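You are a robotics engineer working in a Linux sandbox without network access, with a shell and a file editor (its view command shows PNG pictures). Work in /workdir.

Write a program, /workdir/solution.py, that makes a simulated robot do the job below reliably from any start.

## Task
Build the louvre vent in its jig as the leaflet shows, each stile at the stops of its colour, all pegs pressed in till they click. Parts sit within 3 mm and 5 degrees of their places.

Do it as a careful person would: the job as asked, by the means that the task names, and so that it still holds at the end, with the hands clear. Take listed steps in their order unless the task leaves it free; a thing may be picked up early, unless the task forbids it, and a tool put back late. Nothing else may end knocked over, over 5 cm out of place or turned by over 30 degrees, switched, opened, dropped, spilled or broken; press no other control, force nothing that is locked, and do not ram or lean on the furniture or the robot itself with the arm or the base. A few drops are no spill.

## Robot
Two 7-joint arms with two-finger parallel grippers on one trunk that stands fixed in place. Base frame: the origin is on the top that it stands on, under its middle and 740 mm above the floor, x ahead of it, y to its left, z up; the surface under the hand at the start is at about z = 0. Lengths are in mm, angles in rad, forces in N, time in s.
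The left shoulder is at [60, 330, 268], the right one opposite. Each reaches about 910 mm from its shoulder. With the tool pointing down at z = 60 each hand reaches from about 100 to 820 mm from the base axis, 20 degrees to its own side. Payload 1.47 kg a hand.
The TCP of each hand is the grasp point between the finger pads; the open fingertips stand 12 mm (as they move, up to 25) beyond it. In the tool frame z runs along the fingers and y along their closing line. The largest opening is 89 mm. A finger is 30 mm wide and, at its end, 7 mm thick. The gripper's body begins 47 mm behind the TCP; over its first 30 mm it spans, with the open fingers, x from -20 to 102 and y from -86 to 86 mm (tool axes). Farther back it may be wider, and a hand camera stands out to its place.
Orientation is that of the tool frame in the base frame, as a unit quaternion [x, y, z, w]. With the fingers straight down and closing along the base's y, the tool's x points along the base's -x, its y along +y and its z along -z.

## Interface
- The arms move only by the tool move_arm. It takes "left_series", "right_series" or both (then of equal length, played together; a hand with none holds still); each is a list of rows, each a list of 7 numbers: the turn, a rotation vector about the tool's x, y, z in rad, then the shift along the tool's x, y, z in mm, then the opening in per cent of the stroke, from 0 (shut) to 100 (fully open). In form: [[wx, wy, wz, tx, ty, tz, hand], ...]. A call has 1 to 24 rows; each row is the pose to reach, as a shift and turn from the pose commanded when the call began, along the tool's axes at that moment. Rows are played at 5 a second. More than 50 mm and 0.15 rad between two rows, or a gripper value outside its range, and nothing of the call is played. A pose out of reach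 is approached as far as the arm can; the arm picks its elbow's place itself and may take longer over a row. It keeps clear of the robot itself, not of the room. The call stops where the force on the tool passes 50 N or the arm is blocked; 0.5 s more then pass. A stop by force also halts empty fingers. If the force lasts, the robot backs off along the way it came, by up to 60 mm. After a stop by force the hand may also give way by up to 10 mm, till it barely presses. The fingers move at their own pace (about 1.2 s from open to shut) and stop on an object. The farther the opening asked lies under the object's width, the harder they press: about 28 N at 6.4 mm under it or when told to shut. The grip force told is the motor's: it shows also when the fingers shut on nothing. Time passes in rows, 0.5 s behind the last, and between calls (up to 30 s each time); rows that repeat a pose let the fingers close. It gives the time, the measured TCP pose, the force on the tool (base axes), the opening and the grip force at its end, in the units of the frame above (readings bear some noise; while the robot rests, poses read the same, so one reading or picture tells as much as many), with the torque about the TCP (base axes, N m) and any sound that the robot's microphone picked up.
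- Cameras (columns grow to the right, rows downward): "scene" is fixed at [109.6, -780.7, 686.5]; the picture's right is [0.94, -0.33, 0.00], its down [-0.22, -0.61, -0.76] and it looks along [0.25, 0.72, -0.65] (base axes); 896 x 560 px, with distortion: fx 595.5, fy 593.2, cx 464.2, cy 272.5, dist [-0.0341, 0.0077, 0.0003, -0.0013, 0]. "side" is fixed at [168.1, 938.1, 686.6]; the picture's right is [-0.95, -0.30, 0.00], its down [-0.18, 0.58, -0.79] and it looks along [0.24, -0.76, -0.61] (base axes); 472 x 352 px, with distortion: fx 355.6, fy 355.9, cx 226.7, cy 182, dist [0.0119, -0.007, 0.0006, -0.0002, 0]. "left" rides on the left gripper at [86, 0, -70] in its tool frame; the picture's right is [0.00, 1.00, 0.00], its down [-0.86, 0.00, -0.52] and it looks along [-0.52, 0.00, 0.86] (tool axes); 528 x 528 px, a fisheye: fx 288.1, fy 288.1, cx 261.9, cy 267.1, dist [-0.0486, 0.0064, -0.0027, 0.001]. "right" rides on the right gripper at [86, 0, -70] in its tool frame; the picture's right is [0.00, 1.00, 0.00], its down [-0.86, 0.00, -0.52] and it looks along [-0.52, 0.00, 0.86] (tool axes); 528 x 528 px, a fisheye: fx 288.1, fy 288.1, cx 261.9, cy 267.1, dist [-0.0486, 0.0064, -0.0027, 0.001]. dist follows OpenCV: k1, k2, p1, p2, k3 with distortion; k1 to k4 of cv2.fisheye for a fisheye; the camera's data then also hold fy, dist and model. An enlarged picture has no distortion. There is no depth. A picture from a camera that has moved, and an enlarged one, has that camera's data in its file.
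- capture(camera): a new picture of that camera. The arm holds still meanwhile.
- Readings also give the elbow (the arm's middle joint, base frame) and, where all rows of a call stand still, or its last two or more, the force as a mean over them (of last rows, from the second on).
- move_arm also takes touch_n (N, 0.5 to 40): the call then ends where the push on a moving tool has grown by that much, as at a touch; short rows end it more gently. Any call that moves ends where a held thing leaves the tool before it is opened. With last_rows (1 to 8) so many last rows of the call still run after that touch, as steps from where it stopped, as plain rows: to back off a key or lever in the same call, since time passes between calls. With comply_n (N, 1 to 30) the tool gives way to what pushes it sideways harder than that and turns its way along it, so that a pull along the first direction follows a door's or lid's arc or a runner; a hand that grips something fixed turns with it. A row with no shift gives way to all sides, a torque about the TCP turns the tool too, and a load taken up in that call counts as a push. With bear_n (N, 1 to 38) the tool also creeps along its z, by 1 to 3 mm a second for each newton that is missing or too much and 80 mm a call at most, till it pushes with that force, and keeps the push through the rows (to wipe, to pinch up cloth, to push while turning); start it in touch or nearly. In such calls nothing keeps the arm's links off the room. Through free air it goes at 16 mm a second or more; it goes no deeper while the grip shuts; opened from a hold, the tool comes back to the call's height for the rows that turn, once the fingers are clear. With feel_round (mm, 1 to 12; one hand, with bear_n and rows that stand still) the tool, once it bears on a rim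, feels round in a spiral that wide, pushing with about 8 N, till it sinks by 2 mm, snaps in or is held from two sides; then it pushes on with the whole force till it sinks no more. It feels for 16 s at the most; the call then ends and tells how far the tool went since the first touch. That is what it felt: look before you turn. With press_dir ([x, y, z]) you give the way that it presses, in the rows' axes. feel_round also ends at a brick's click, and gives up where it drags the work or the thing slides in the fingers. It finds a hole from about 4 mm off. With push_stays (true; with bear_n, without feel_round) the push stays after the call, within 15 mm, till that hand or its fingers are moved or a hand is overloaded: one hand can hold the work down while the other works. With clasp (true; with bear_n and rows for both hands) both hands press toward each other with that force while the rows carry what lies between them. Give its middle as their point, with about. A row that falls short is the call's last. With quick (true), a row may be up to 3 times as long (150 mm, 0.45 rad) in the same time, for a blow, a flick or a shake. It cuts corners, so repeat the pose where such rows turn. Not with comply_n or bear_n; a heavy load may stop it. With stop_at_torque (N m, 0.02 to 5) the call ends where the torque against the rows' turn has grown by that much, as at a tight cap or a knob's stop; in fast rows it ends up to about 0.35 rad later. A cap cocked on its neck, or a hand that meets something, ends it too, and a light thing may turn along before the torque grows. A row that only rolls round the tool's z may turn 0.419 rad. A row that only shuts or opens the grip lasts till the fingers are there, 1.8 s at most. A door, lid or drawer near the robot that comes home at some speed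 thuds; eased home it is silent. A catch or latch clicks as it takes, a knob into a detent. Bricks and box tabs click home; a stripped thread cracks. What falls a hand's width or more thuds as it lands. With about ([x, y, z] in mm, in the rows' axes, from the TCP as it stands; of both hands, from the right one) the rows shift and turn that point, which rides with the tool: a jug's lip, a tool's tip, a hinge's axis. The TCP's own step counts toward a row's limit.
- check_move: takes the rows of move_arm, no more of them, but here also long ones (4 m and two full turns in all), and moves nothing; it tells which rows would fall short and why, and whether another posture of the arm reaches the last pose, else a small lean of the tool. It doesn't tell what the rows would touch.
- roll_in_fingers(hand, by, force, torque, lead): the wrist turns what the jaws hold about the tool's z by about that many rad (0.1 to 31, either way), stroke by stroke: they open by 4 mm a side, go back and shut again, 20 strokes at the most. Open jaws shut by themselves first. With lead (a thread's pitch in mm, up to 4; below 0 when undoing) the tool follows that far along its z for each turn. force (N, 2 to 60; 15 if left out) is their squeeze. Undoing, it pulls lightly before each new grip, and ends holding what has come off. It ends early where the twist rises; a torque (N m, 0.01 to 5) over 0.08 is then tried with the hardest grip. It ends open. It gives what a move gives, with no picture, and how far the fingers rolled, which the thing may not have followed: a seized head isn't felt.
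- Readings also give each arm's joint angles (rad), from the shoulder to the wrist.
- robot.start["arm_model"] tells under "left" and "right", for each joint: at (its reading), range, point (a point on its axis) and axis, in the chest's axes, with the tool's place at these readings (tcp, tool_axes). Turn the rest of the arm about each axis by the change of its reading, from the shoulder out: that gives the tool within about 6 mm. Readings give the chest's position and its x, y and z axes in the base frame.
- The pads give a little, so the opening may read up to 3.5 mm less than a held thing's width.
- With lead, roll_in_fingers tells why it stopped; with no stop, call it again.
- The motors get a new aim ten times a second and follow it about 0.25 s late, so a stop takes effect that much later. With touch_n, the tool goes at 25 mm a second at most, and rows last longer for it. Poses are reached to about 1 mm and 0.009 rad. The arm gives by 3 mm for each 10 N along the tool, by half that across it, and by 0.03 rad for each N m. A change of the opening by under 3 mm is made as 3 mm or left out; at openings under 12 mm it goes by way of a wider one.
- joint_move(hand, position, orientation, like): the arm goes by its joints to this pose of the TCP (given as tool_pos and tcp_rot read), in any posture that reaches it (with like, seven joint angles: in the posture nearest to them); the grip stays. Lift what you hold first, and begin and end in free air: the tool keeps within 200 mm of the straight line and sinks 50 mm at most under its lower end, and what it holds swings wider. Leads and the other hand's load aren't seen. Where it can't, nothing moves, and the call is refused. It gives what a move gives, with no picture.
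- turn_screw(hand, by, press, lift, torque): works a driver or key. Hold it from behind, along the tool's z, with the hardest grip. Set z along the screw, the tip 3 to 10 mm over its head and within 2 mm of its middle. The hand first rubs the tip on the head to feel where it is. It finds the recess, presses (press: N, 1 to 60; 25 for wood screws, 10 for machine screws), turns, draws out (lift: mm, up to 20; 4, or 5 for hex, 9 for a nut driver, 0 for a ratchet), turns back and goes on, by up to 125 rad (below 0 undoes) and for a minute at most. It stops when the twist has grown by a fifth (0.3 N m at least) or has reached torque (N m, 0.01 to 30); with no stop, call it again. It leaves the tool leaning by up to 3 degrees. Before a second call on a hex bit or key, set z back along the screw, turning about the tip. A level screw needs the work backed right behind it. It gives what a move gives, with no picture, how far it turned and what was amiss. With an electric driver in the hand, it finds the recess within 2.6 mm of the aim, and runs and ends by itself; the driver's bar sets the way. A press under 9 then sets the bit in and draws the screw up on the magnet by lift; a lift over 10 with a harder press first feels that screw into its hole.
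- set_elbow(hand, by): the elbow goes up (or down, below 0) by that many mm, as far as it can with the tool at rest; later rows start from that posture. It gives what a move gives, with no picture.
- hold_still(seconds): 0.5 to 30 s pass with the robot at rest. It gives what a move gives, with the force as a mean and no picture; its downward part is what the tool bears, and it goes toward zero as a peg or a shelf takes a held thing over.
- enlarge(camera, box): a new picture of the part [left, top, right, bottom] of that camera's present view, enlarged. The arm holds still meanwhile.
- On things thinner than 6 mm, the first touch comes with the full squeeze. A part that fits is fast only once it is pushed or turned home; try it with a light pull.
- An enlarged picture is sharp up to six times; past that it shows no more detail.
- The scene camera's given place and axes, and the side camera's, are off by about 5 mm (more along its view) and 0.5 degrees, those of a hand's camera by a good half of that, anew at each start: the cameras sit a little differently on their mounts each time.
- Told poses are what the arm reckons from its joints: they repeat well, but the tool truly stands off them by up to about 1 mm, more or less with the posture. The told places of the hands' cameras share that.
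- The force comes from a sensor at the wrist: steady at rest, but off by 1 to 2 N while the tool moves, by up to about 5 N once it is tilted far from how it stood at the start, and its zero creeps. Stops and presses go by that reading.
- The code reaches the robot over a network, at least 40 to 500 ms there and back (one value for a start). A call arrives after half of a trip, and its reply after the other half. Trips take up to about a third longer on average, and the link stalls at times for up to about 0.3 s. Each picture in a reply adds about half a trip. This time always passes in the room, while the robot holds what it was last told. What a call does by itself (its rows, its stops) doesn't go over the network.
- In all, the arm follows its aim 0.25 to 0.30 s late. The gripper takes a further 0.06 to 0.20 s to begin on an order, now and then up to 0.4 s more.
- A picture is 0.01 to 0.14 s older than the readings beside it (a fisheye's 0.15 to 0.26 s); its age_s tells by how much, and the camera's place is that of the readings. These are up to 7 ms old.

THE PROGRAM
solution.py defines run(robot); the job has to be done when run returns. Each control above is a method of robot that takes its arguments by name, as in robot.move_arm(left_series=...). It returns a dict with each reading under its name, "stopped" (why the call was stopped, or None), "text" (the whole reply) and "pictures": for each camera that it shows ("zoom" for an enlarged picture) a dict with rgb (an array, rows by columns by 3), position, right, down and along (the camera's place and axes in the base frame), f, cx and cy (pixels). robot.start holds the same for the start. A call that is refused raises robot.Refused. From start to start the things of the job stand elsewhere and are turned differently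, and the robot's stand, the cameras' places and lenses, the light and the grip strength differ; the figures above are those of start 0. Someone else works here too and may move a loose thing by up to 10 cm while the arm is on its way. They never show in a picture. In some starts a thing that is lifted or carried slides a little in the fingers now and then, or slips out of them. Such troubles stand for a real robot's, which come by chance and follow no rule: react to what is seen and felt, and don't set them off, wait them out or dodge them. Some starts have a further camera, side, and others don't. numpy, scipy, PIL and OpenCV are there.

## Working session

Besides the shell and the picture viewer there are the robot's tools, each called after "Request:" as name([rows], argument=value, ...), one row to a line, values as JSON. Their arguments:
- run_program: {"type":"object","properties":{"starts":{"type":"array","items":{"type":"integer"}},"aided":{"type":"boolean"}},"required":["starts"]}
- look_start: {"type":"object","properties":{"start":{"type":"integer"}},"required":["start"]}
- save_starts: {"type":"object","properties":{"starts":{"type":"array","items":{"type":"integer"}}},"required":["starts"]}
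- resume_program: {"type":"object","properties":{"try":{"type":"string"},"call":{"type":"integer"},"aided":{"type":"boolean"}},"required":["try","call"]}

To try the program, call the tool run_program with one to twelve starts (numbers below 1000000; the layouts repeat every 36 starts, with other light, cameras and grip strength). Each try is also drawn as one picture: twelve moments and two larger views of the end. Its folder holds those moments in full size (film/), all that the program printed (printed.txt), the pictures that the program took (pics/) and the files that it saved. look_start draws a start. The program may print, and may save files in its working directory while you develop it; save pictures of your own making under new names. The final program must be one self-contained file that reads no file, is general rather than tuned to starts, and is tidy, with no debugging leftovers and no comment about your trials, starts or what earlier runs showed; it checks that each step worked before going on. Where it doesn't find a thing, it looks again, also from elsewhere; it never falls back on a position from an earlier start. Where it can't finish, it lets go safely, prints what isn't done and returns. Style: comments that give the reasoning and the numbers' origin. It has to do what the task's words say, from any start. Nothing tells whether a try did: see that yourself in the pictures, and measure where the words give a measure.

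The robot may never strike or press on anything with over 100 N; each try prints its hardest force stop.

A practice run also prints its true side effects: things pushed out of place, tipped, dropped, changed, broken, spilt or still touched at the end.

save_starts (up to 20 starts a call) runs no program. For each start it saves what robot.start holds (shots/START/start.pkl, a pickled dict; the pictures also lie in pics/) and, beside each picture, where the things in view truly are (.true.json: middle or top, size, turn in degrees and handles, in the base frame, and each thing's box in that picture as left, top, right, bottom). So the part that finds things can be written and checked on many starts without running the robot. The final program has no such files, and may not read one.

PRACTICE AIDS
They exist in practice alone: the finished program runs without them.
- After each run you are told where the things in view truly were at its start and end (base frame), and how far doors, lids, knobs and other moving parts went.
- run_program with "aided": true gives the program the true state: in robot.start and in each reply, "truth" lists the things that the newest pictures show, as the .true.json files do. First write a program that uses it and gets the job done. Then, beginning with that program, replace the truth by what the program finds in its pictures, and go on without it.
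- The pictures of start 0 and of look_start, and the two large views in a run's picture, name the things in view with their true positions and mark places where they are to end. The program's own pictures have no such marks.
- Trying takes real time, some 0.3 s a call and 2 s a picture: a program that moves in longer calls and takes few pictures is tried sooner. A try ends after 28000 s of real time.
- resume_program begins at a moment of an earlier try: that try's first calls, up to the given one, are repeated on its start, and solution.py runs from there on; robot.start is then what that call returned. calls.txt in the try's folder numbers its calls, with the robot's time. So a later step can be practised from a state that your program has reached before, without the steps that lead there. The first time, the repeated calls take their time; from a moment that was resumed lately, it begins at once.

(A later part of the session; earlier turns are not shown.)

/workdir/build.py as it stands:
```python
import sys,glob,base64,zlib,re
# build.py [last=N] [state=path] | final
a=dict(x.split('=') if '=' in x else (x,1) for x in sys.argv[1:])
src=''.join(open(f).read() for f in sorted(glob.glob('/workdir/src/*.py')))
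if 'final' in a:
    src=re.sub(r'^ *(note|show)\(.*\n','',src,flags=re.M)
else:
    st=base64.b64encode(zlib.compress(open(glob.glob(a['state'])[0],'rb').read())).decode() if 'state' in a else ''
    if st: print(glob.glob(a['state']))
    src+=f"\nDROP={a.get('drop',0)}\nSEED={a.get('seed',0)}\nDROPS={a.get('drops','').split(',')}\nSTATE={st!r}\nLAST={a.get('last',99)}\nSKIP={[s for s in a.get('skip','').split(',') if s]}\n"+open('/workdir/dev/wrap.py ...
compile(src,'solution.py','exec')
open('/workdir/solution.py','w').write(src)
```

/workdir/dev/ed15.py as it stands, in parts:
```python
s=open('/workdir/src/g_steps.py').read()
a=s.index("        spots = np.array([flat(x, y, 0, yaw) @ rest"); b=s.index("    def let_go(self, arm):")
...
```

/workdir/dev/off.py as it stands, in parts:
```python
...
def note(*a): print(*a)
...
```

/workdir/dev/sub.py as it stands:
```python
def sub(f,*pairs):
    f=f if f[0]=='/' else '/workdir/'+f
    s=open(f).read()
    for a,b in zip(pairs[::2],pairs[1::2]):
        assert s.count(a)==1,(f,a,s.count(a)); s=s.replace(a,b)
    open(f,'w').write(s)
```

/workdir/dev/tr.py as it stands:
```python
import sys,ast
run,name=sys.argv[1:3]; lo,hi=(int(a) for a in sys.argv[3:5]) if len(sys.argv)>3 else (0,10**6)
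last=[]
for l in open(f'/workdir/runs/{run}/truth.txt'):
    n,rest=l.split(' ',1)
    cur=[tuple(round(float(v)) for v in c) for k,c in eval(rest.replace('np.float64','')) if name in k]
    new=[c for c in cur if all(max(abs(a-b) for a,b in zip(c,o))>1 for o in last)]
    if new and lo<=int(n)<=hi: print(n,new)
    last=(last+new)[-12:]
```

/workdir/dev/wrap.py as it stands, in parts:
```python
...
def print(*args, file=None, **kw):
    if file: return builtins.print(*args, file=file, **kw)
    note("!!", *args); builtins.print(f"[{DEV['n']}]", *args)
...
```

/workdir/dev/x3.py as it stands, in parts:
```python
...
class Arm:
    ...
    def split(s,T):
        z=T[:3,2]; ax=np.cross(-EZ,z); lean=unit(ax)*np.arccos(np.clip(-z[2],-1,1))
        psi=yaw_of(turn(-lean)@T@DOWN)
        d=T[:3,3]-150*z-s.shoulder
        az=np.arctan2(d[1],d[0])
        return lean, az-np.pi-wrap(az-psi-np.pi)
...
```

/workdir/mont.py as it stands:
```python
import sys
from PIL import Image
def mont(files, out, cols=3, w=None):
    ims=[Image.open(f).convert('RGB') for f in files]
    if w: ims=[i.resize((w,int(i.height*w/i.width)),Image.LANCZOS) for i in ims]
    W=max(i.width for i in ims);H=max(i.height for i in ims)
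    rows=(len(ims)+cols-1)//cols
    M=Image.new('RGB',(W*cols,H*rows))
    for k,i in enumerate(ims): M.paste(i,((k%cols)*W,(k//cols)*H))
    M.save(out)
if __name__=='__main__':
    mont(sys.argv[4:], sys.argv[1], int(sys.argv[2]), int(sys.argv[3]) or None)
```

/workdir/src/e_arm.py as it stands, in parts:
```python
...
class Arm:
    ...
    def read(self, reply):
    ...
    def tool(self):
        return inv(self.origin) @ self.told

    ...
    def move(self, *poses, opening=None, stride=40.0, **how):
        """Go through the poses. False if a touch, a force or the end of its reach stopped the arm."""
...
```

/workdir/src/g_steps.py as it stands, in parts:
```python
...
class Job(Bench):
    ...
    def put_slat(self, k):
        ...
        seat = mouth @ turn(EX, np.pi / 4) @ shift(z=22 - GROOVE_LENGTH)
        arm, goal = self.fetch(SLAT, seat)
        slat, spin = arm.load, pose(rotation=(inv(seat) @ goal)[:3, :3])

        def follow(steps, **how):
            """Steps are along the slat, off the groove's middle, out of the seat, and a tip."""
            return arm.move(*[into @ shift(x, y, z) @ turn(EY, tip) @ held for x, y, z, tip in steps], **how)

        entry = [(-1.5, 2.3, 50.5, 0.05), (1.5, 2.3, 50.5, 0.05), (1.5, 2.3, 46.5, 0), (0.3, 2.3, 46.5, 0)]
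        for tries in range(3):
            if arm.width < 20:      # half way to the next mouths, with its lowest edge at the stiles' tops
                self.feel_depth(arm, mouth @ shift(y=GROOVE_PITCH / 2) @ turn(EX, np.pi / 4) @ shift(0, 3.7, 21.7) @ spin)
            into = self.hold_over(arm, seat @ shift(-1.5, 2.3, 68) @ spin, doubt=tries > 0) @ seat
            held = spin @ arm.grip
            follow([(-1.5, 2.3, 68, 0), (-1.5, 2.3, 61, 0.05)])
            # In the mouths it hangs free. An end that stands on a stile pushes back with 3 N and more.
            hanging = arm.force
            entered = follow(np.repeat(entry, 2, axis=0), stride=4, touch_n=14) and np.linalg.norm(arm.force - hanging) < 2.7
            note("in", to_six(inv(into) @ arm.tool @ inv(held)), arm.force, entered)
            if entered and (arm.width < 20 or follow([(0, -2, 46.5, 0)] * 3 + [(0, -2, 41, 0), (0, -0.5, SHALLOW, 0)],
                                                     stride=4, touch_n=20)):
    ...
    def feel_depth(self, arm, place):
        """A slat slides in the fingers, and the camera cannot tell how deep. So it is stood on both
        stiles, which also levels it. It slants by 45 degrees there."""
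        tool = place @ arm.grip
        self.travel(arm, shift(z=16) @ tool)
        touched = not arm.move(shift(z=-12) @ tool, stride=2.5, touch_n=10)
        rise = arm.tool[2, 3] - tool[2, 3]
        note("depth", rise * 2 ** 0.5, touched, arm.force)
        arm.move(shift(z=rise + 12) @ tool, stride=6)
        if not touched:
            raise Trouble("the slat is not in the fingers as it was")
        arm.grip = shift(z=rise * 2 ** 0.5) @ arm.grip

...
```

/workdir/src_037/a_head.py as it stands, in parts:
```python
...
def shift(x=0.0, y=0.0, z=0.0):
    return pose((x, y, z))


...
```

```bash
cd /workdir; ls runs/037_start47/o03[1-9]* ; python3 dev/tr.py 037_start47 slat 318 400 | cut -c1-120; grep "^32[0-9] \|^33[0-2] " runs/037_start47/log.txt | cut -c1-230;  python3 mont.py /tmp/m.png 3 520 runs/037_start47/o0319_held.jpg runs/037_start47/o0354_take.jpg runs/037_start47/o0365_held.jpg
```

```text
runs/037_start47/o0319_held.jpg
runs/037_start47/o0348_fallen.jpg
runs/037_start47/o0354_take.jpg
runs/037_start47/o0356_take.jpg
runs/037_start47/o0365_held.jpg
runs/037_start47/o0388_fallen.jpg
runs/037_start47/o0393_take.jpg
runs/037_start47/o0395_take.jpg
318 [(366, -454, 81)]
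320 [(317, -450, 79)]
321 [(319, -439, 69)]
322 [(317, -419, 48)]
358 [(301, -451, 79), (316, -371, 36), (316, -335, 36), (315, -299, 36), (316, -263, 36)]
360 [(315, -423, 87), (315, -335, 33), (315, -263, 33)]
361 [(316, -423, 77), (316, -371, 33), (315, -299, 33)]
362 [(315, -423, 89)]
364 [(364, -460, 89)]
366 [(316, -455, 86)]
367 [(317, -445, 75)]
368 [(323, -433, 30)]
396 [(324, -431, 30)]
397 [(324, -433, 58), (316, -371, 35)]
398 [(316, -335, 34)]
399 [(355, -460, 111), (316, -263, 33)]
400 [(370, -467, 68), (316, -371, 33)]
320 move_arm right {'right_series': 3} 1.7s 379.9 [ 284.3 -469.2   98.7] [0.6 0.  0. ] 8.1 [-0.45  0.08 -0.45  2.44  0.44  1.35 -1.2 ] None
321 move_arm right {'right_series': 11, 'touch_n': 14} 6.5s 382.7 [ 285.5 -457.1   87.2] [ 0.7 -0.1  0.6] 8.1 [-0.45  0.06 -0.45  2.51  0.5   1.28 -1.24] None
322 move_arm right {'right_series': 1} 2.1s 383.7 [ 285.5 -457.1   87.1] [ 0.5 -0.1  0.2] 12.8 [-0.45  0.06 -0.45  2.51  0.5   1.28 -1.24] None {'left_mean force': [-0.16, 0.5, 0.69], 'right_mean force': [0.5, -0.08, 0.45]}
323 move_arm right {'right_series': 8, 'touch_n': 6} 1.4s 385.9 [ 285.2 -437.3   66.4] [ 0.6  0.  -0.3] 12.8 [-0.43  0.08 -0.43  2.57  0.55  1.21 -1.26] None
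324 move_arm right {'right_series': 3} 0.8s 387.1 [ 285.3 -458.    85.4] [ 0.2 -0.1  0.4] 15.9 [-0.45  0.07 -0.45  2.51  0.5   1.28 -1.24] None
325 check_move right {'right_series': 2} 0.1s every row is in reach
326 check_move right {'right_series': 2} 0.1s every row is in reach
327 check_move right {'right_series': 3} 0.1s every row is in reach
328 move_arm right {'right_series': 4} 0.9s 388.7 [ 316.2 -477.7  103.4] [ 0.8 -0.4  0.2] 15.9 [-0.44  0.13 -0.44  2.37  0.52  1.36 -1.2 ] None
329 move_arm right {'right_series': 1} 0.8s 389.9 [ 316.1 -477.7  103.4] [ 0.9 -0.4  0. ] 0.0 [-0.44  0.13 -0.44  2.37  0.52  1.36 -1.2 ] None {'left_mean force': [-0.1, 0.39, 0.69], 'right_mean force': [0.64, -0.3, 0.29]}
330 move_arm right {'right_series': 13, 'touch_n': 3} 3.3s 392.0 [ 315.6 -457.6   83.4] [-0.6 -0.4  1.5] 0.0 [-0.42  0.13 -0.42  2.44  0.56  1.29 -1.22] stopped in row 8 (right hand): the force on the tool changed by as much as wa
331 move_arm right {'right_series': 11, 'touch_n': 10} 3.8s 393.3 [ 315.9 -457.8   83. ] [ 0.  -0.7  0.9] 0.0 [-0.42  0.13 -0.42  2.44  0.56  1.28 -1.22] stopped in row 3 (right hand): the force on the tool changed by as much as w
332 move_arm right {'right_series': 1} 1.8s 394.1 [ 315.8 -463.6   89.5] [0.2 0.4 0.3] 0.0 [-0.43  0.13 -0.42  2.42  0.55  1.31 -1.21] None
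```

View /tmp/m.png

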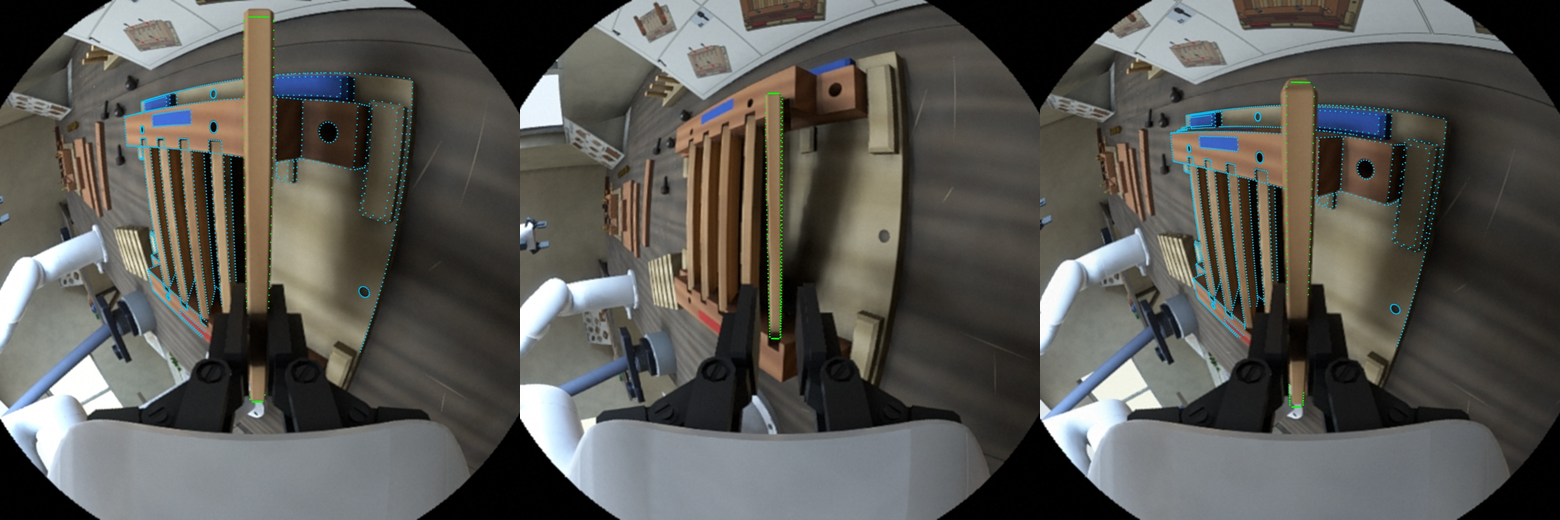

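```bash
cd /workdir; cat > dev/s3.py <<'E'
import glob,re
n=0
for d in sorted(glob.glob('/workdir/runs/03[4-9]_start*')):
    L=open(d+'/notes.txt').read().splitlines()
    for i,l in enumerate(L):
        if '] depth' in l:
            n+=1; v=float(l.split()[2])
            nxt=[]
            for x in L[i+1:i+14]:
                if '] depth' in x or '=====' in x or '] take' in x: break
                if 'true-est held' in x: nxt.append(x.split('held')[1].strip())
                if '] in ' in x: nxt.append('in:'+x.split()[-1])
                if '] touch' in x: nxt.append('touch '+x.split('>')[0].split()[-1])
                if '!!' in x: nxt.append(x.split(':')[1][:40])
            if abs(v)>2.6 or any('not' in x or 'False' in x for x in nxt): print(d[-11:],l.split()[0],v,*nxt)
print(n)
E
python3 dev/s3.py | cut -c1-170
```

```text
037_start38 [208] -2.14 [ 0.9  1.7 -0.6] in:False
037_start38 [253] 2.45 [-0.   1.9 -1. ] in:False
037_start38 [263] 0.4 [ 1.   1.7 -0.9] in:False
037_start38 [273] -0.51 [ 0.7  0.7 -0.4] in:False  the slat does not go into its grooves
037_start47 [315] 0.07 [ 1.6 -1.7  1.1] in:True touch -26.7]  the slat is not fully in its grooves
037_start47 [361] 8.47 [-0.7 -7.9  7.7] in:True touch 5.1]  the slat is not fully in its grooves
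037_start51 [345] 6.21 [-0.7  0.5  0.6] in:True touch -1.2]
037_start55 [248] -0.97 [2.5 1.  0.8]  the slat is not in the fingers as it wa
037_start55 [828] -0.49 [2.3 1.3 1.1] in:False
037_start73 [169] -2.72 [0.3 0.2 0.1] in:True touch 0.6]
61
```

```bash
cd /workdir; awk '/===== 7 /{f=1} /===== 8 /{f=0} f' runs/037_start38/notes.txt | grep -v "fallen\|cand\|close" | cut -c1-140 | head -60;  python3 dev/tr.py 037_start38 slat 240 285 | cut -c1-120; grep "^25[7-9] \|^26[0-1] \|^269 \|^270 \|^279 " runs/037_start38/log.txt | cut -c1-230; ls runs/037_start38/o02[0-9]*held*
```

```text
[237] ===== 7 slat 2 450s
[239] take <[-180.    0.    0.] [-12.    0.   26.8]> (np.float64(8.0), np.float64(16.5), np.float64(0.0), 0)
[244] confirm slat left 0.84 <[ 1.4  0.  -0.4] [-0.5  1.  -0.7]>
[244]       true-est take [0.  1.4 0.1]
[246] confirm slat left 0.79 <[-1.6 -0.  -0.1] [-0.4 -0.3  0.3]>
[246]       true-est take [ 0.3  1.7 -0.3]
[253] depth 2.45 True [ 0.3 -0.2  0.9]
[257] held 0.72 <[-0.1  0.  -0.1] [-0.1  0.1  0.2]>
[257] sight 0.73 <[-0.2  0.4  0.1] [-0.5  0.2  0.1]>
[257]       true-est held [-0.   1.9 -1. ]
[259] in <[-0.4 -0.5 -0.3] [ 1.8  1.9 49. ]> [ 1.2 -2.7  1. ] False
[263] depth 0.40 True [0.3 0.4 1.6]
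[267] held 0.63 <[-0.1  0.  -0.1] [-0.2  0.1  0.1]>
[267] sight 0.73 <[-0.2  0.4  0.1] [-0.6  0.2 -0.1]>
[267]       true-est held [ 1.   1.7 -0.9]
[269] in <[-0.4 -0.1 -0.3] [ 1.2  1.2 47.4]> [ 0.8 -2.7 -1.1] False
[273] depth -0.51 True [0.6 0.1 0.6]
[277] held 0.64 <[-0. -0. -0.] [ 0.3  0.1 -0.7]>
[277] sight 0.76 <[-0.2  0.1 -0.1] [-0.7  0.5 -0. ]>
[277]       true-est held [ 0.7  0.7 -0.4]
[279] in <[-0.  -0.2  0.1] [ 1.7  2.4 47.4]> [ 0.7 -2.5  1.5] False
[280] !! slat 2: the slat does not go into its grooves
[300] take <[  -0.   127.3 -127.3] [-0. 21.  0.]> (np.float64(44.0), np.float64(56.0), np.float64(0.0), 0)
[303] confirm slat left 0.89 <[ 0.3 -0.1  0.1] [ 0.3  0.1 -0.2]>
[303]       true-est take [-0.4 -0.7  0.6]
[305] confirm slat left 0.81 <[ 1.5 -0.1  0.1] [ 0.   0.3 -0.2]>
[305]       true-est take [-0.2 -0.9  0.3]
[312] held 0.75 <[ 0.2 -0.2  0.2] [-0.3 -0.3 -0.4]>
[312] sight 0.69 <[-0.   0.1  0. ] [-0.6 -0.3 -0.3]>
[312]       true-est held [0.7 0.9 1. ]
[314] in <[0.1 0.2 0.1] [ 0.6  2.1 46.4]> [ 1.  -0.6 -0.7] True
[325] touch <[-0.1 -0.  -0. ] [ 0.3 -0.2 -0.5]> [ 0.2  0.  -0.4]
[329] sight 0.75 <[-0.1  0.1  0.1] [-0.2  0.5 -0.5]>
[329]       true-est inspect [-0.6 -0.2  0. ]
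[329] inspect slat 0.84 <[ 0.5  0.3 -0. ] [0.  0.2 1.4]> 1.81
247 [(256, 328, 30), (262, 299, 30), (269, 270, 30)]
248 [(273, 247, 80)]
250 [(300, 185, 114)]
251 [(338, 100, 118)]
252 [(365, 40, 84)]
253 [(366, 41, 69)]
254 [(365, 41, 81)]
256 [(413, 7, 81)]
258 [(363, 11, 76)]
259 [(367, 20, 68)]
260 [(365, 7, 81), (365, 87, 33)]
261 [(256, 329, 30), (262, 299, 30)]
262 [(269, 270, 30)]
263 [(366, 39, 69)]
264 [(365, 39, 81)]
269 [(366, 20, 66)]
272 [(366, 38, 85)]
281 [(365, 7, 131)]
284 [(158, 143, 78)]
285 [(159, 143, 18)]
257 capture None {'camera': 'left'} 0.8s
258 move_arm left {'left_series': 3} 1.7s 343.0 [353.2 -11.   97.7] [-0.3  0.7 -0.9] 8.1 [ 0.71  0.72  0.43  1.52 -0.52  1.74  1.31] None
259 move_arm left {'left_series': 11, 'touch_n': 14} 6.4s 345.8 [355.1  -1.4  88.7] [ 1.2 -2.7  1. ] 8.1 [ 0.7   0.68  0.43  1.62 -0.56  1.67  1.32] None
260 move_arm left {'left_series': 3} 2.5s 347.1 [353.2 -15.1 102.2] [ 0.2  0.7 -1.1] 8.1 [ 0.73  0.7   0.43  1.54 -0.54  1.73  1.31] None
261 check_move left {'left_series': 3} 0.2s every row is in reach
269 move_arm left {'left_series': 11, 'touch_n': 14} 6.9s 359.2 [354.8  -1.2  87. ] [ 0.8 -2.7 -1.1] 8.1 [ 0.7   0.68  0.43  1.62 -0.56  1.67  1.32] None
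270 move_arm left {'left_series': 3} 2.4s 360.4 [354.1 -15.  101.8] [ 0.4  0.  -0.9] 8.1 [ 0.73  0.7   0.43  1.54 -0.54  1.73  1.31] None
279 move_arm left {'left_series': 11, 'touch_n': 14} 6.9s 372.6 [354.4  -0.4  87.8] [ 0.7 -2.5  1.5] 8.1 [ 0.71  0.68  0.43  1.62 -0.56  1.67  1.33] None
runs/037_start38/o0212_held.jpg
runs/037_start38/o0222_held.jpg
runs/037_start38/o0257_held.jpg
runs/037_start38/o0267_held.jpg
runs/037_start38/o0277_held.jpg
```

```bash
cd /workdir; cat > /tmp/ed2.py <<'E'
import sys; sys.path.insert(0,'/workdir/dev')
from sub import sub
sub('src/g_steps.py', '''        entry = [(-1.5, 2.3, 50.5, 0.05), (1.5, 2.3, 50.5, 0.05), (1.5, 2.3, 46.5, 0), (0.3, 2.3, 46.5, 0)]
        for tries in range(3):
''', '''        for tries in range(3):
            short = 46.5 + tries        # the upper lip is met at 45 mm from the seat, and that may be what stopped it
            entry = [(-1.5, 2.3, 50.5, 0.05), (1.5, 2.3, 50.5, 0.05), (1.5, 2.3, short, 0), (0.3, 2.3, short, 0)]
''', '''        touched = not arm.move(shift(z=-12) @ tool, stride=2.5, touch_n=10)
        rise = arm.tool[2, 3] - tool[2, 3]
        note("depth", rise * 2 ** 0.5, touched, arm.force)
        arm.move(shift(z=rise + 12) @ tool, stride=6)
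''', '''        for force in (10, 18):
            touched = not arm.move(shift(z=-12) @ tool, stride=2.5, touch_n=force)
            rise = arm.tool[2, 3] - tool[2, 3]
            note("depth", rise * 2 ** 0.5, touched, arm.force)
            arm.move(shift(z=rise + 12) @ tool, stride=6)
            if rise < 2.5:      # or it may still stand on one end only
                break
''')
E
python3 /tmp/ed2.py; python3 build.py
```

```text
(no output)
```

Request:
run_program(starts=[52,55], aided=true)

```text
start 52: the program ran to its end; ended at 639 s after 439 calls; force stops 0; side effects: none; picture: runs/038_start52/film.png
truly, at the start (base frame, mm): red-marked stile middle [340.0, -127.0, 20.0], turned 1.0 degrees; lapped rail middle [269.0, -262.0, 20.0], turned 85.0 degrees; cover bead middle [224.0, 466.0, 6.0], turned 0.0 degrees; blue-marked stile middle [275.0, -191.0, 20.0], turned -5.0 degrees; lapped rail middle [504.0, -360.0, 20.0], turned 122.0 degrees; cover bead middle [252.0, 564.0, 6.0], turned 9.0 degrees; louvre slat middle [284.0, 388.0, 30.0], turned 64.0 degrees; louvre slat middle [278.0, 359.0, 30.0], turned 64.0 degrees; louvre slat middle [272.0, 330.0, 30.0], turned 64.0 degrees; louvre slat middle [266.0, 300.0, 30.0], turned 64.0 degrees; louvre slat middle [259.0, 271.0, 30.0], turned 64.0 degrees; corner peg middle [470.0, 358.0, 35.0], turned -89.0 degrees; button peg middle [614.0, 380.0, 6.0], turned 27.0 degrees; corner peg middle [471.0, 324.0, 35.0], turned -89.0 degrees; button peg middle [403.0, 461.0, 6.0], turned -34.0 degrees; corner peg middle [471.0, 290.0, 35.0], turned -89.0 degrees
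truly, at the end (base frame, mm): red-marked stile middle [224.0, 66.0, 32.0], turned -90.0 degrees; lapped rail middle [269.0, -262.0, 20.0], turned 85.0 degrees; cover bead middle [224.0, 466.0, 6.0], turned 0.0 degrees; blue-marked stile middle [406.0, 66.0, 32.0], turned -90.0 degrees; lapped rail middle [504.0, -360.0, 20.0], turned 122.0 degrees; cover bead middle [252.0, 564.0, 6.0], turned 9.0 degrees; louvre slat middle [285.0, 388.0, 30.0], turned 18.0 degrees; louvre slat middle [278.0, 358.0, 30.0], turned 3.0 degrees; louvre slat middle [315.0, 137.0, 33.0], turned 90.0 degrees; louvre slat middle [265.0, 300.0, 30.0], turned 79.0 degrees; louvre slat middle [259.0, 271.0, 30.0], turned 88.0 degrees; corner peg middle [470.0, 358.0, 35.0], turned -89.0 degrees; button peg middle [614.0, 380.0, 6.0], turned 27.0 degrees; corner peg middle [471.0, 324.0, 35.0], turned -89.0 degrees; button peg middle [403.0, 461.0, 6.0], turned -34.0 degrees; corner peg middle [471.0, 290.0, 35.0], turned -89.0 degrees
[392] slat 2: no hand can bring the slat to its place
[392] slat 2: no hand can bring the slat to its place
[400] slat 2: no hand can bring the slat to its place
[400] slat 2: no hand can bring the slat to its place
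[401] slat 2: no hand can bring the slat to its place
[401] slat 2: no hand can bring the slat to its place
[402] slat 2: no hand can bring the slat to its place
[402] slat 2: no hand can bring the slat to its place
[403] slat 2: no hand can bring the slat to its place
[403] slat 2: no hand can bring the slat to its place
[403] Traceback (most recent call last):
  File "solution.py", line 2553, in run
    (job.attempt(name, step) if hasattr(job, 'attempt') else step())
     ~~~~~~~~~~~^^^^^^^^^^^^
  File "solution.py", line 2377, in attempt
    raise Stuck("it failed ten times")
<run_path>.Stuck: it failed ten times

[439] end 7 slat 2 741s cpu 254s

start 55: the program ran to its end; ended at 1027 s after 646 calls; force stops 0; side effects: none; picture: runs/038_start55/film.png
truly, at the start (base frame, mm): red-marked stile middle [321.0, -526.0, 20.0], turned 2.0 degrees; lapped rail middle [305.0, -671.0, 20.0], turned -90.0 degrees; cover bead middle [445.0, 192.0, 6.0], turned 5.0 degrees; blue-marked stile middle [331.0, -600.0, 20.0], turned -8.0 degrees; lapped rail middle [295.0, -718.0, 20.0], turned 90.0 degrees; cover bead middle [326.0, 90.0, 6.0], turned -15.0 degrees; louvre slat middle [151.0, -12.0, 30.0], turned 98.0 degrees; louvre slat middle [162.0, -39.0, 30.0], turned 98.0 degrees; louvre slat middle [173.0, -67.0, 30.0], turned 98.0 degrees; louvre slat middle [185.0, -95.0, 30.0], turned 98.0 degrees; louvre slat middle [196.0, -123.0, 30.0], turned 98.0 degrees; corner peg middle [440.0, -38.0, 35.0], turned -73.0 degrees; button peg middle [374.0, -73.0, 6.0], turned -127.0 degrees; corner peg middle [450.0, -71.0, 35.0], turned -73.0 degrees; button peg middle [485.0, -60.0, 27.0], turned -73.0 degrees; corner peg middle [460.0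, -103.0, 35.0], turned -73.0 degrees
truly, at the end (base frame, mm): red-marked stile middle [224.0, -334.0, 32.0], turned -90.0 degrees; lapped rail middle [305.0, -671.0, 20.0], turned -90.0 degrees; cover bead middle [445.0, 192.0, 6.0], turned 5.0 degrees; blue-marked stile middle [406.0, -334.0, 32.0], turned -90.0 degrees; lapped rail middle [295.0, -718.0, 20.0], turned 90.0 degrees; cover bead middle [326.0, 90.0, 6.0], turned -15.0 degrees; louvre slat middle [315.0, -299.0, 33.0], turned 90.0 degrees; louvre slat middle [162.0, -38.0, 30.0], turned 112.0 degrees; louvre slat middle [316.0, -263.0, 33.0], turned 90.0 degrees; louvre slat middle [184.0, -94.0, 30.0], turned 113.0 degrees; louvre slat middle [195.0, -122.0, 30.0], turned 113.0 degrees; corner peg middle [440.0, -38.0, 35.0], turned -73.0 degrees; button peg middle [374.0, -73.0, 6.0], turned -127.0 degrees; corner peg middle [450.0, -71.0, 35.0], turned -73.0 degrees; button peg middle [485.0, -60.0, 27.0], turned -73.0 degrees; corner peg middle [460.0, -103.0, 35.0], turned -73.0 degrees
[159] blue stile: the blue stile slipped out of the fingers
[284] slat 3: the slat did not come between the fingers
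[328] slat 3: the slat is not where it was seen
[373] slat 3: the slat is not where it was seen
[444] slat 3: no hand can bring the slat to its place
[484] slat 3: no hand can bring the slat to its place
[516] slat 3: no hand can bring the slat to its place
[549] slat 3: no hand can bring the slat to its place
[581] slat 3: no hand can bring the slat to its place
[614] slat 3: no hand can bring the slat to its place
[646] slat 3: no hand can bring the slat to its place
[646] Traceback (most recent call last):
  File "solution.py", line 2553, in run
    (job.attempt(name, step) if hasattr(job, 'attempt') else step())
     ~~~~~~~~~~~^^^^^^^^^^^^
  File "solution.py", line 2377, in attempt
    raise Stuck("it failed ten times")
<run_path>.Stuck: it failed ten times

[646] end 8 slat 3 1587s cpu 731s
```

```bash
cd /workdir; grep -v "fallen\|cand\|close\|hole" runs/038_start52/notes.txt | cut -c1-150 | head -70; grep -c . runs/038_start52/log.txt; sed -n 1,30p runs/038_start52/log.txt | cut -c1-200
```

```text
[0] ===== 0 find the jig 0s
[44] ===== 1 calibrate the cameras 24s
[125] calib right 6 [3.33 1.51 4.2 ] [1.58 1.76 1.02] [ 0.67  1.69 -2.79] [1.52 1.13 0.14] <[39.6 33.8 33.9] [0.9 0.4 0.6]>
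[125] ===== 2 find the leaflet 75s
[148] ===== 3 find the parts 100s
[273] ===== 4 red stile 261s
[275] take <[  0. 180.   0.] [-0.   0.  42.5]> (np.float64(32.0), np.float64(46.0), np.float64(0.0), 0)
[280] confirm red stile right 0.90 <[-0.5 -0.1 -0. ] [-0.1 -1.3  0.1]>
[280]       true-est take [ 1.1  1.4 -0.2]
[282] confirm red stile right 0.80 <[-0.3 -0.1 -0. ] [ 0.3  0.  -0.1]>
[282]       true-est take [ 0.9  1.3 -0.2]
[289] held 0.80 <[-0.3  0.3 -0.1] [ 1.7 -0.5 -0.1]>
[289] sight 0.81 <[-0.1 -0.1 -0.1] [ 0.7 -0.9 -0. ]>
[289]       true-est held [-0.   2.6  0.4]
[291] in <[0.  0.1 0.1] [-0.4  0.3 -0.3]> [-0.7 -0.5  3. ]
[296] sight 0.75 <[ 0.2 -0.2  0.2] [-0.3 -0.5 -0.1]>
[296]       true-est inspect [-0.5  1.2  0.6]
[296] inspect red stile 0.81 <[-0.6 -0.5 -0.3] [-0.8  1.2 -0.5]> 2.91
[296] ===== 5 blue stile 296s
[298] take <[178.6  -0.  -22.4] [ 6.1 -0.  45.5]> (np.float64(32.0), np.float64(46.0), np.float64(2.0), 0)
[302] confirm blue stile right 0.89 <[-0.4  0.1 -0. ] [ 0.2 -1.4 -0.1]>
[302]       true-est take [ 0.5  1.9 -0.2]
[304] confirm blue stile right 0.83 <[-0.1  0.  -0. ] [-0.1 -0.3 -0.1]>
[304]       true-est take [ 0.6  2.2 -0. ]
[311] held 0.86 <[ 0.1  0.1 -0.3] [ 2.  -0.5  0.6]>
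[311] sight 0.81 <[0.1 0.3 0.2] [-0.9 -0.7  0.7]>
[311]       true-est held [ 0.7  2.4 -0.2]
[313] in <[ 0.2 -0.1 -0.1] [-0.7  0.8 -0.3]> [-0.5 -0.8  3. ]
[318] sight 0.78 <[0.1 0.3 0.1] [-0.7 -0.5  0.6]>
[318]       true-est inspect [0.9 1.9 0.2]
[318] inspect blue stile 0.83 <[ 0.2 -0.1  0. ] [-0.7  0.2 -0.3]> 1.02
[318] ===== 6 slat 1 331s
[329] take <[-180.    0.    0.] [-32.    0.   26.8]> (np.float64(8.0), np.float64(16.5), np.float64(0.6666666666666666), 0)
[343] confirm slat right 0.84 <[ 2.3  0.  -0.2] [-0.1  0.8  0.6]>
[343]       true-est take [-0.4  2.4  1.5]
[345] confirm slat right 0.78 <[-2.3  0.  -0.1] [ 0.2 -0.5  0.7]>
[345]       true-est take [-0.3  1.9  0.9]
[354] depth -0.55 True [ 0.3 -0.6  1. ]
[358] held 0.53 <[ 0.3  0.  -0.1] [-0.  -0.6  0.8]>
[358] sight 0.81 <[0.2 0.1 0.1] [-0.2 -0.7 -0.2]>
[358]       true-est held [-1.   1.8 -0.1]
[360] in <[-0.1  0.1  0. ] [ 0.5  2.4 45.7]> [ 0.2 -0.2 -0.2] True
[388] touch <[ 0.1 -0.  -0.2] [ 0.2 -0.2  0.3]> [-0.5 -2.5  2.9]
[392] sight 0.77 <[0.2 0.6 0.2] [-0.1 -0.2  0.5]>
[392]       true-est inspect [-0.8 -1.3  4.3]
[392] inspect slat 0.66 <[0.  0.1 0.3] [-0.  -1.5 -4.4]> 4.68
[392] ===== 7 slat 2 440s
[392] !! slat 2: no hand can bring the slat to its place
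[392] !! slat 2: no hand can bring the slat to its place
[400] !! slat 2: no hand can bring the slat to its place
[400] !! slat 2: no hand can bring the slat to its place
[401] !! slat 2: no hand can bring the slat to its place
[401] !! slat 2: no hand can bring the slat to its place
[402] !! slat 2: no hand can bring the slat to its place
[402] !! slat 2: no hand can bring the slat to its place
[403] !! slat 2: no hand can bring the slat to its place
[403] !! slat 2: no hand can bring the slat to its place
[403] !! Traceback (most recent call last): /   File "solution.py", line 2553, in run /     (job.attempt(name, step) if hasattr(job, 'attempt') else s
[439] !! end 7 slat 2 741s cpu 254s
439
1 check_move left {'left_series': 2} 0.3s left hand would fall short: row 1, 2 (row 1: the arm would meet the robot's body; short by 10.0 mm and 0.07 rad; another posture of the arm reaches the last p
2 check_move left {'left_series': 2} 0.3s left hand would fall short: row 1, 2 (row 1: the arm would meet the robot's body; short by 42.0 mm and 0.279 rad; another posture of the arm reaches the last 
3 check_move left {'left_series': 2} 0.3s left hand would fall short: row 1, 2 (row 1: the arm would meet the robot's body; short by 10.0 mm and 0.07 rad; another posture of the arm reaches the last p
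4 check_move left {'left_series': 2} 0.3s left hand would fall short: row 1, 2 (row 1: the arm would meet the robot's body; short by 42.0 mm and 0.279 rad; another posture of the arm reaches the last 
5 check_move left {'left_series': 2} 0.3s left hand would fall short: row 1, 2 (row 1: the arm would meet the robot's body; short by 10.0 mm and 0.07 rad; another posture of the arm reaches the last p
6 check_move left {'left_series': 2} 0.3s left hand would fall short: row 1, 2 (row 1: the arm would meet the robot's body; short by 42.0 mm and 0.279 rad; another posture of the arm reaches the last 
7 check_move left {'left_series': 2} 0.3s left hand would fall short: row 1, 2 (row 1: the arm would meet the robot's body; short by 10.0 mm and 0.07 rad; another posture of the arm reaches the last p
8 check_move left {'left_series': 2} 0.4s left hand would fall short: row 1, 2 (row 1: the arm would meet the robot's body; short by 42.0 mm and 0.279 rad; another posture of the arm reaches the last 
9 check_move left {'left_series': 4} 0.3s left hand would fall short: row 2, 3, 4 (row 2: the arm would meet the robot's body; short by 8.0 mm and 0.052 rad; another posture of the arm reaches the las
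10 check_move left {'left_series': 4} 0.3s left hand would fall short: row 2, 3, 4 (row 2: the arm would meet the robot's body; short by 41.0 mm and 0.262 rad; another posture of the arm reaches the l
11 move_arm left {'left_series': 10} 1.4s 6.2 [324.8 472.8 311. ] [-0.3  0.1  0.2] 88.8 [ 1.95 -1.88 -0.36  2.12 -1.01  2.73 -3.06] None {'left hand out of reach, approached as far as the arm can': "r
12 set_elbow left {'hand': 'left', 'by': 250} 0.8s 7.4 [324.7 472.7 311.3] [-0.3  0.1  0.3] 88.8 [ 1.95 -1.88 -0.36  2.12 -1.01  2.73 -3.06] None {'left hand out of reach, approached as far as the arm
13 check_move left {'left_series': 1} 0.2s left hand would fall short: row 1 (row 1: the arm would meet the robot's body; short by 161.0 mm and 1.134 rad; another posture of the arm reaches the last p
14 check_move left {'left_series': 2} 0.3s left hand would fall short: row 1, 2 (row 1: the arm would meet the robot's body; short by 120.0 mm and 0.559 rad; another posture of the arm reaches the las
15 check_move left {'left_series': 1} 0.2s left hand would fall short: row 1 (row 1: the arm would meet the robot's body; short by 161.0 mm and 1.134 rad; another posture of the arm reaches the last p
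16 check_move left {'left_series': 2} 0.2s left hand would fall short: row 1, 2 (row 1: the arm would meet the robot's body; short by 120.0 mm and 0.559 rad; another posture of the arm reaches the las
17 check_move left {'left_series': 1} 0.2s left hand would fall short: row 1 (row 1: the arm would meet the robot's body; short by 161.0 mm and 1.134 rad; another posture of the arm reaches the last p
18 check_move left {'left_series': 2} 0.2s left hand would fall short: row 1, 2 (row 1: the arm would meet the robot's body; short by 120.0 mm and 0.559 rad; another posture of the arm reaches the las
19 check_move left {'left_series': 1} 0.2s left hand would fall short: row 1 (row 1: the arm would meet the robot's body; short by 161.0 mm and 1.134 rad; another posture of the arm reaches the last p
20 check_move left {'left_series': 2} 0.2s left hand would fall short: row 1, 2 (row 1: the arm would meet the robot's body; short by 120.0 mm and 0.559 rad; another posture of the arm reaches the las
21 check_move left {'left_series': 3} 0.3s left hand would fall short: row 2, 3 (row 2: the arm would meet the robot's body; short by 159.0 mm and 1.117 rad; another posture of the arm reaches the las
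22 check_move left {'left_series': 4} 0.2s left hand would fall short: row 2, 3, 4 (row 2: the arm would meet the robot's body; short by 118.0 mm and 0.559 rad; another posture of the arm reaches the 
23 move_arm left {'left_series': 9} 0.6s 11.9 [324.7 472.7 311.2] [-0.3  0.1  0.3] 88.8 [ 1.95 -1.88 -0.36  2.12 -1.01  2.73 -3.06] None {'left hand out of reach, approached as far as the arm can': "r
24 set_elbow left {'hand': 'left', 'by': 250} 0.9s 13.2 [324.7 472.7 311.2] [-0.3  0.   0.3] 88.8 [ 1.95 -1.88 -0.36  2.12 -1.01  2.73 -3.06] None {'left hand out of reach, approached as far as the ar
25 check_move left {'left_series': 1} 0.2s left hand would fall short: row 1 (row 1: the arm would meet the robot's body; short by 161.0 mm and 1.134 rad; another posture of the arm reaches the last p
26 check_move left {'left_series': 2} 0.3s left hand would fall short: row 1, 2 (row 1: the arm would meet the robot's body; short by 120.0 mm and 0.559 rad; another posture of the arm reaches the las
27 check_move left {'left_series': 1} 0.2s left hand would fall short: row 1 (row 1: the arm would meet the robot's body; short by 161.0 mm and 1.134 rad; another posture of the arm reaches the last p
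28 check_move left {'left_series': 2} 0.2s left hand would fall short: row 1, 2 (row 1: the arm would meet the robot's body; short by 120.0 mm and 0.559 rad; another posture of the arm reaches the las
29 check_move left {'left_series': 1} 0.2s left hand would fall short: row 1 (row 1: the arm would meet the robot's body; short by 161.0 mm and 1.134 rad; another posture of the arm reaches the last p
30 check_move left {'left_series': 2} 0.2s left hand would fall short: row 1, 2 (row 1: the arm would meet the robot's body; short by 120.0 mm and 0.559 rad; another posture of the arm reaches the las
```

View /workdir/runs/038_start52/film.png

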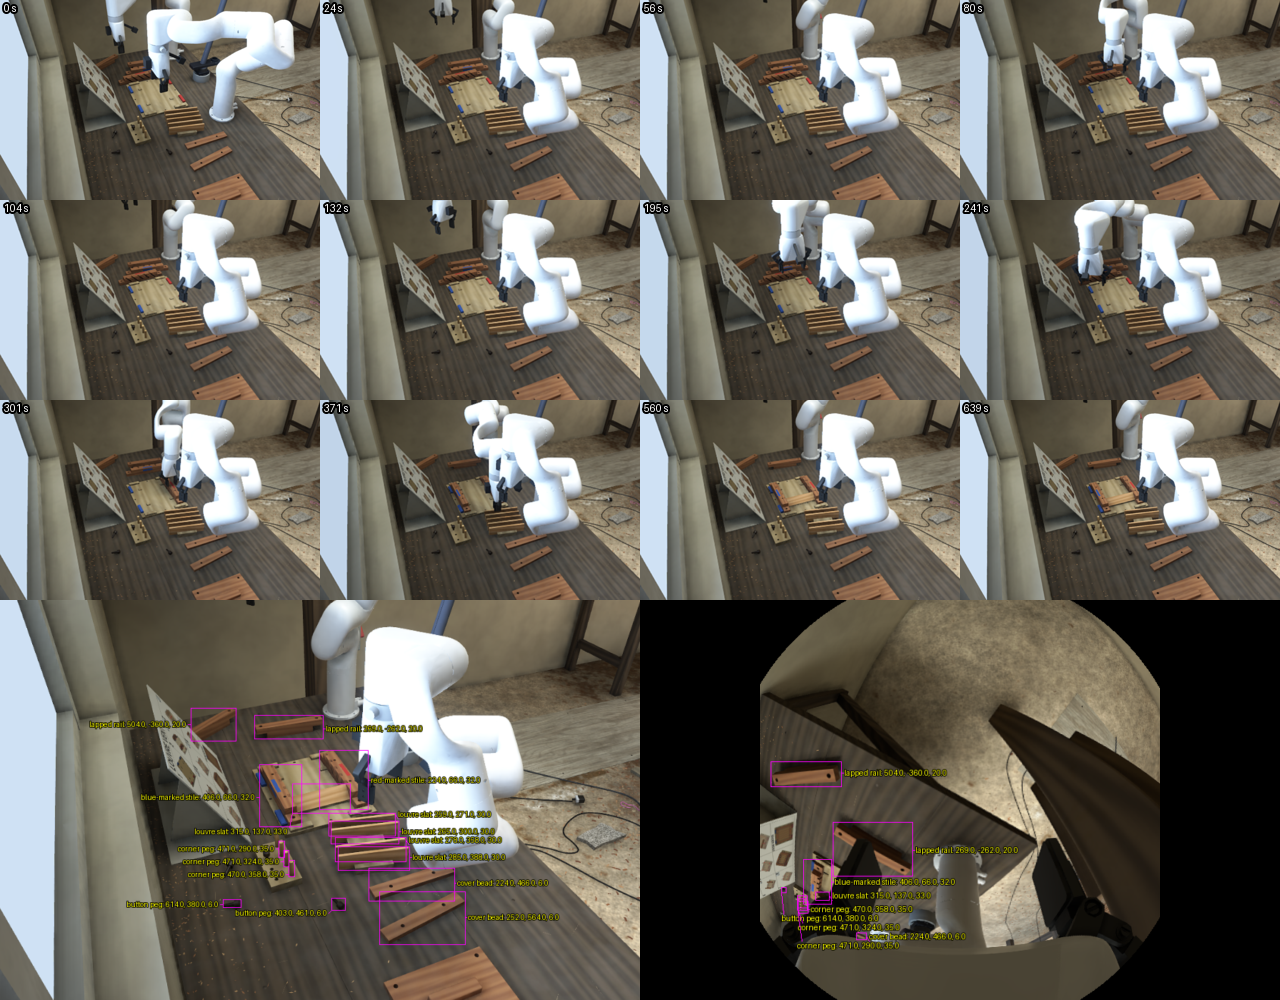

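```bash
cd /workdir; grep -n "roll_back" solution.py; python3 - <<'E'
import pickle,glob,numpy as np
for r in ('038_start52','037_start52','038_start55','037_start50'):
    st=pickle.load(open(glob.glob(f'runs/{r}/state00*')[0],'rb'))['start']
    print(r,[ (st[s+'_tool_pos'],st[s+'_joint angles']) for s in ('left','right')])
E
grep "move_arm\|joint_move" runs/038_start52/log.txt | head -3 | cut -c1-600;  grep "move_arm\|joint_move" runs/037_start52/log.txt | head -3 | cut -c1-400; sed -n 1,3p runs/038_start55/log.txt | cut -c1-200
```

```text
973:    def roll_back(self):
1197:                    arm.roll_back()
1256:            arm.roll_back()
038_start52 [([400.8, 352.7, 294.9], [1.15, -0.853, -0.848, 2.253, -0.604, 1.541, -2.613]), ([449.6, -110.6, 241.6], [0.483, -0.079, 0.028, 2.089, 0.003, 1.134, -2.628])]
037_start52 [([400.8, 352.7, 294.9], [1.15, -0.853, -0.848, 2.253, -0.604, 1.541, -2.613]), ([449.6, -110.6, 241.6], [0.483, -0.079, 0.028, 2.089, 0.003, 1.134, -2.628])]
038_start55 [([461.5, -32.6, 337.0], [0.691, 0.225, 0.049, 1.449, -0.01, 1.468, -2.4]), ([383.2, -489.2, 299.3], [-1.038, -0.463, 0.473, 2.225, 0.211, 1.339, 2.485])]
037_start50 [([378.0, 268.5, 327.9], [1.393, -0.878, -0.764, 2.199, -0.564, 1.646, -2.344]), ([382.9, -82.8, 331.1], [0.801, -0.248, -0.129, 2.002, -0.033, 1.386, -2.459])]
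11 move_arm left {'left_series': 10} 1.4s 6.2 [324.8 472.8 311. ] [-0.3  0.1  0.2] 88.8 [ 1.95 -1.88 -0.36  2.12 -1.01  2.73 -3.06] None {'left hand out of reach, approached as far as the arm can': "row 9 (row 9: the arm would meet the robot's body; short by 10.0 mm and 0.07 rad)"}
23 move_arm left {'left_series': 9} 0.6s 11.9 [324.7 472.7 311.2] [-0.3  0.1  0.3] 88.8 [ 1.95 -1.88 -0.36  2.12 -1.01  2.73 -3.06] None {'left hand out of reach, approached as far as the arm can': "row 1 (row 1: the arm would meet the robot's body; short by 16.0 mm and 0.122 rad)"}
35 move_arm left {'left_series': 9} 0.6s 17.7 [324.7 472.7 311.2] [-0.2  0.1  0.2] 88.8 [ 1.95 -1.88 -0.36  2.12 -1.01  2.73 -3.06] None {'left hand out of reach, approached as far as the arm can': "row 1 (row 1: the arm would meet the robot's body; short by 16.0 mm and 0.122 rad)"}
2 move_arm right {'right_series': 8} 1.6s 5.1 [ 401.3 -224.6  261.9] [-0.1  0.2 -0.1] 88.8 [ 0.31 -0.4  -0.01  2.34 -0.    1.21 -1.89] None
3 move_arm right {'right_series': 8} 1.9s 7.6 [ 352.5 -337.6  281.3] [-0.4  0.1 -0.2] 88.8 [ 0.02 -0.64 -0.03  2.45 -0.02  1.33 -1.24] None
4 move_arm right {'right_series': 8} 1.5s 10.1 [ 305.1 -451.6  302. ] [ 0.1  0.5 -0.2] 88.8 [-0.32 -0.72 -0.1   2.44 -0.07  1.42 -0.69] None
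1 check_move left {'left_series': 4} 0.1s every row is in reach
2 move_arm left {'left_series': 13} 1.6s 3.3 [378.5 205.7 334.6] [0. 0. 0.] 88.8 [ 0.44 -0.46 -0.05  2.18 -0.02  1.43 -1.21] None
3 move_arm left {'left_series': 8} 1.1s 5.5 [327.3 351.9 332.7] [-0.1  0.1 -0.1] 88.8 [ 0.1  -0.73 -0.12  2.35 -0.08  1.52 -0.64] None
```

```bash
cd /workdir; sed -n 1240,1260p solution.py; sed -n 2377p solution.py; sed -n 2553p solution.py; sed -n 970,982p solution.py; head -3 runs/038_start52/calls.txt; cat build.py
```

```text
        return None

    # ----- The jig, and each camera's calibration on it

    def jig_views(self):
        """The pictures from the start, then new ones from high up, near and far from each shoulder."""
        for arm in self.arms:
            yield arm.first_view
        for arm, (x, y) in itertools.product(self.arms, ((340, -200), (340, 100), (480, -100))):
            side = 1 if arm.side == "left" else -1
            self.travel(arm, flat(*(arm.shoulder[:2] + (x, y * side)), 380, np.pi) @ DOWN, FULL_GAP)
            yield arm.look()

    def find_jig(self):
        """From here on, all poses are in the jig's frame."""
        for arm in self.both:
            arm.roll_back()
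        for view in self.jig_views():
            plan = Plan(view, view.eye + 100 * view.frame[:3, 2], 420, PLATE, 2.0)
            for guess in itertools.islice(plan.search(JIG, np.eye(4), 0.04), 2):
                guess = max(guess, guess @ HALF_TURN, key=lambda place: plan.looks_like(JIG, place, np.mean))
        raise Stuck("it failed ten times")
            (job.attempt(name, step) if hasattr(job, 'attempt') else step())
        return (abs(self.joints[2]) > 2 or abs(self.joints[4]) > 1.6 or self.joints[5] < 0
                or abs(self.joints[6] - self.sense * self.posture(self.tool)[2]) > 2.2)

    def roll_back(self):
        """Turn the last joint off its end. There, the tool's pose does not tell which of its ends that is."""
        beyond = self.joints[6] - np.clip(self.joints[6], -2, 2)
        if beyond:
            path = [self.aimed @ turn(EZ, self.sense * beyond * part) for part in np.linspace(0.125, 1, 8)]
            self.read(self.robot.move_arm(**self.rows(path)))
            self.aim, self.trust = self.told, 0

    def unwind(self):
        """Bring the joints to the middle of their ranges, with the tool where it is, high up."""
1 0.2 s check_move
2 0.6 s check_move
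3 0.9 s check_move
import sys,glob,base64,zlib,re
# build.py [last=N] [state=path] | final
a=dict(x.split('=') if '=' in x else (x,1) for x in sys.argv[1:])
src=''.join(open(f).read() for f in sorted(glob.glob('/workdir/src/*.py')))
if 'final' in a:
    src=re.sub(r'^ *(note|show)\(.*\n','',src,flags=re.M)
else:
    st=base64.b64encode(zlib.compress(open(glob.glob(a['state'])[0],'rb').read())).decode() if 'state' in a else ''
    if st: print(glob.glob(a['state']))
    src+=f"\nDROP={a.get('drop',0)}\nSEED={a.get('seed',0)}\nDROPS={a.get('drops','').split(',')}\nSTATE={st!r}\nLAST={a.get('last',99)}\nSKIP={[s for s in a.get('skip','').split(',') if s]}\n"+open('/workdir/dev/wrap.py').read()
compile(src,'solution.py','exec')
open('/workdir/solution.py','w').write(src)
```

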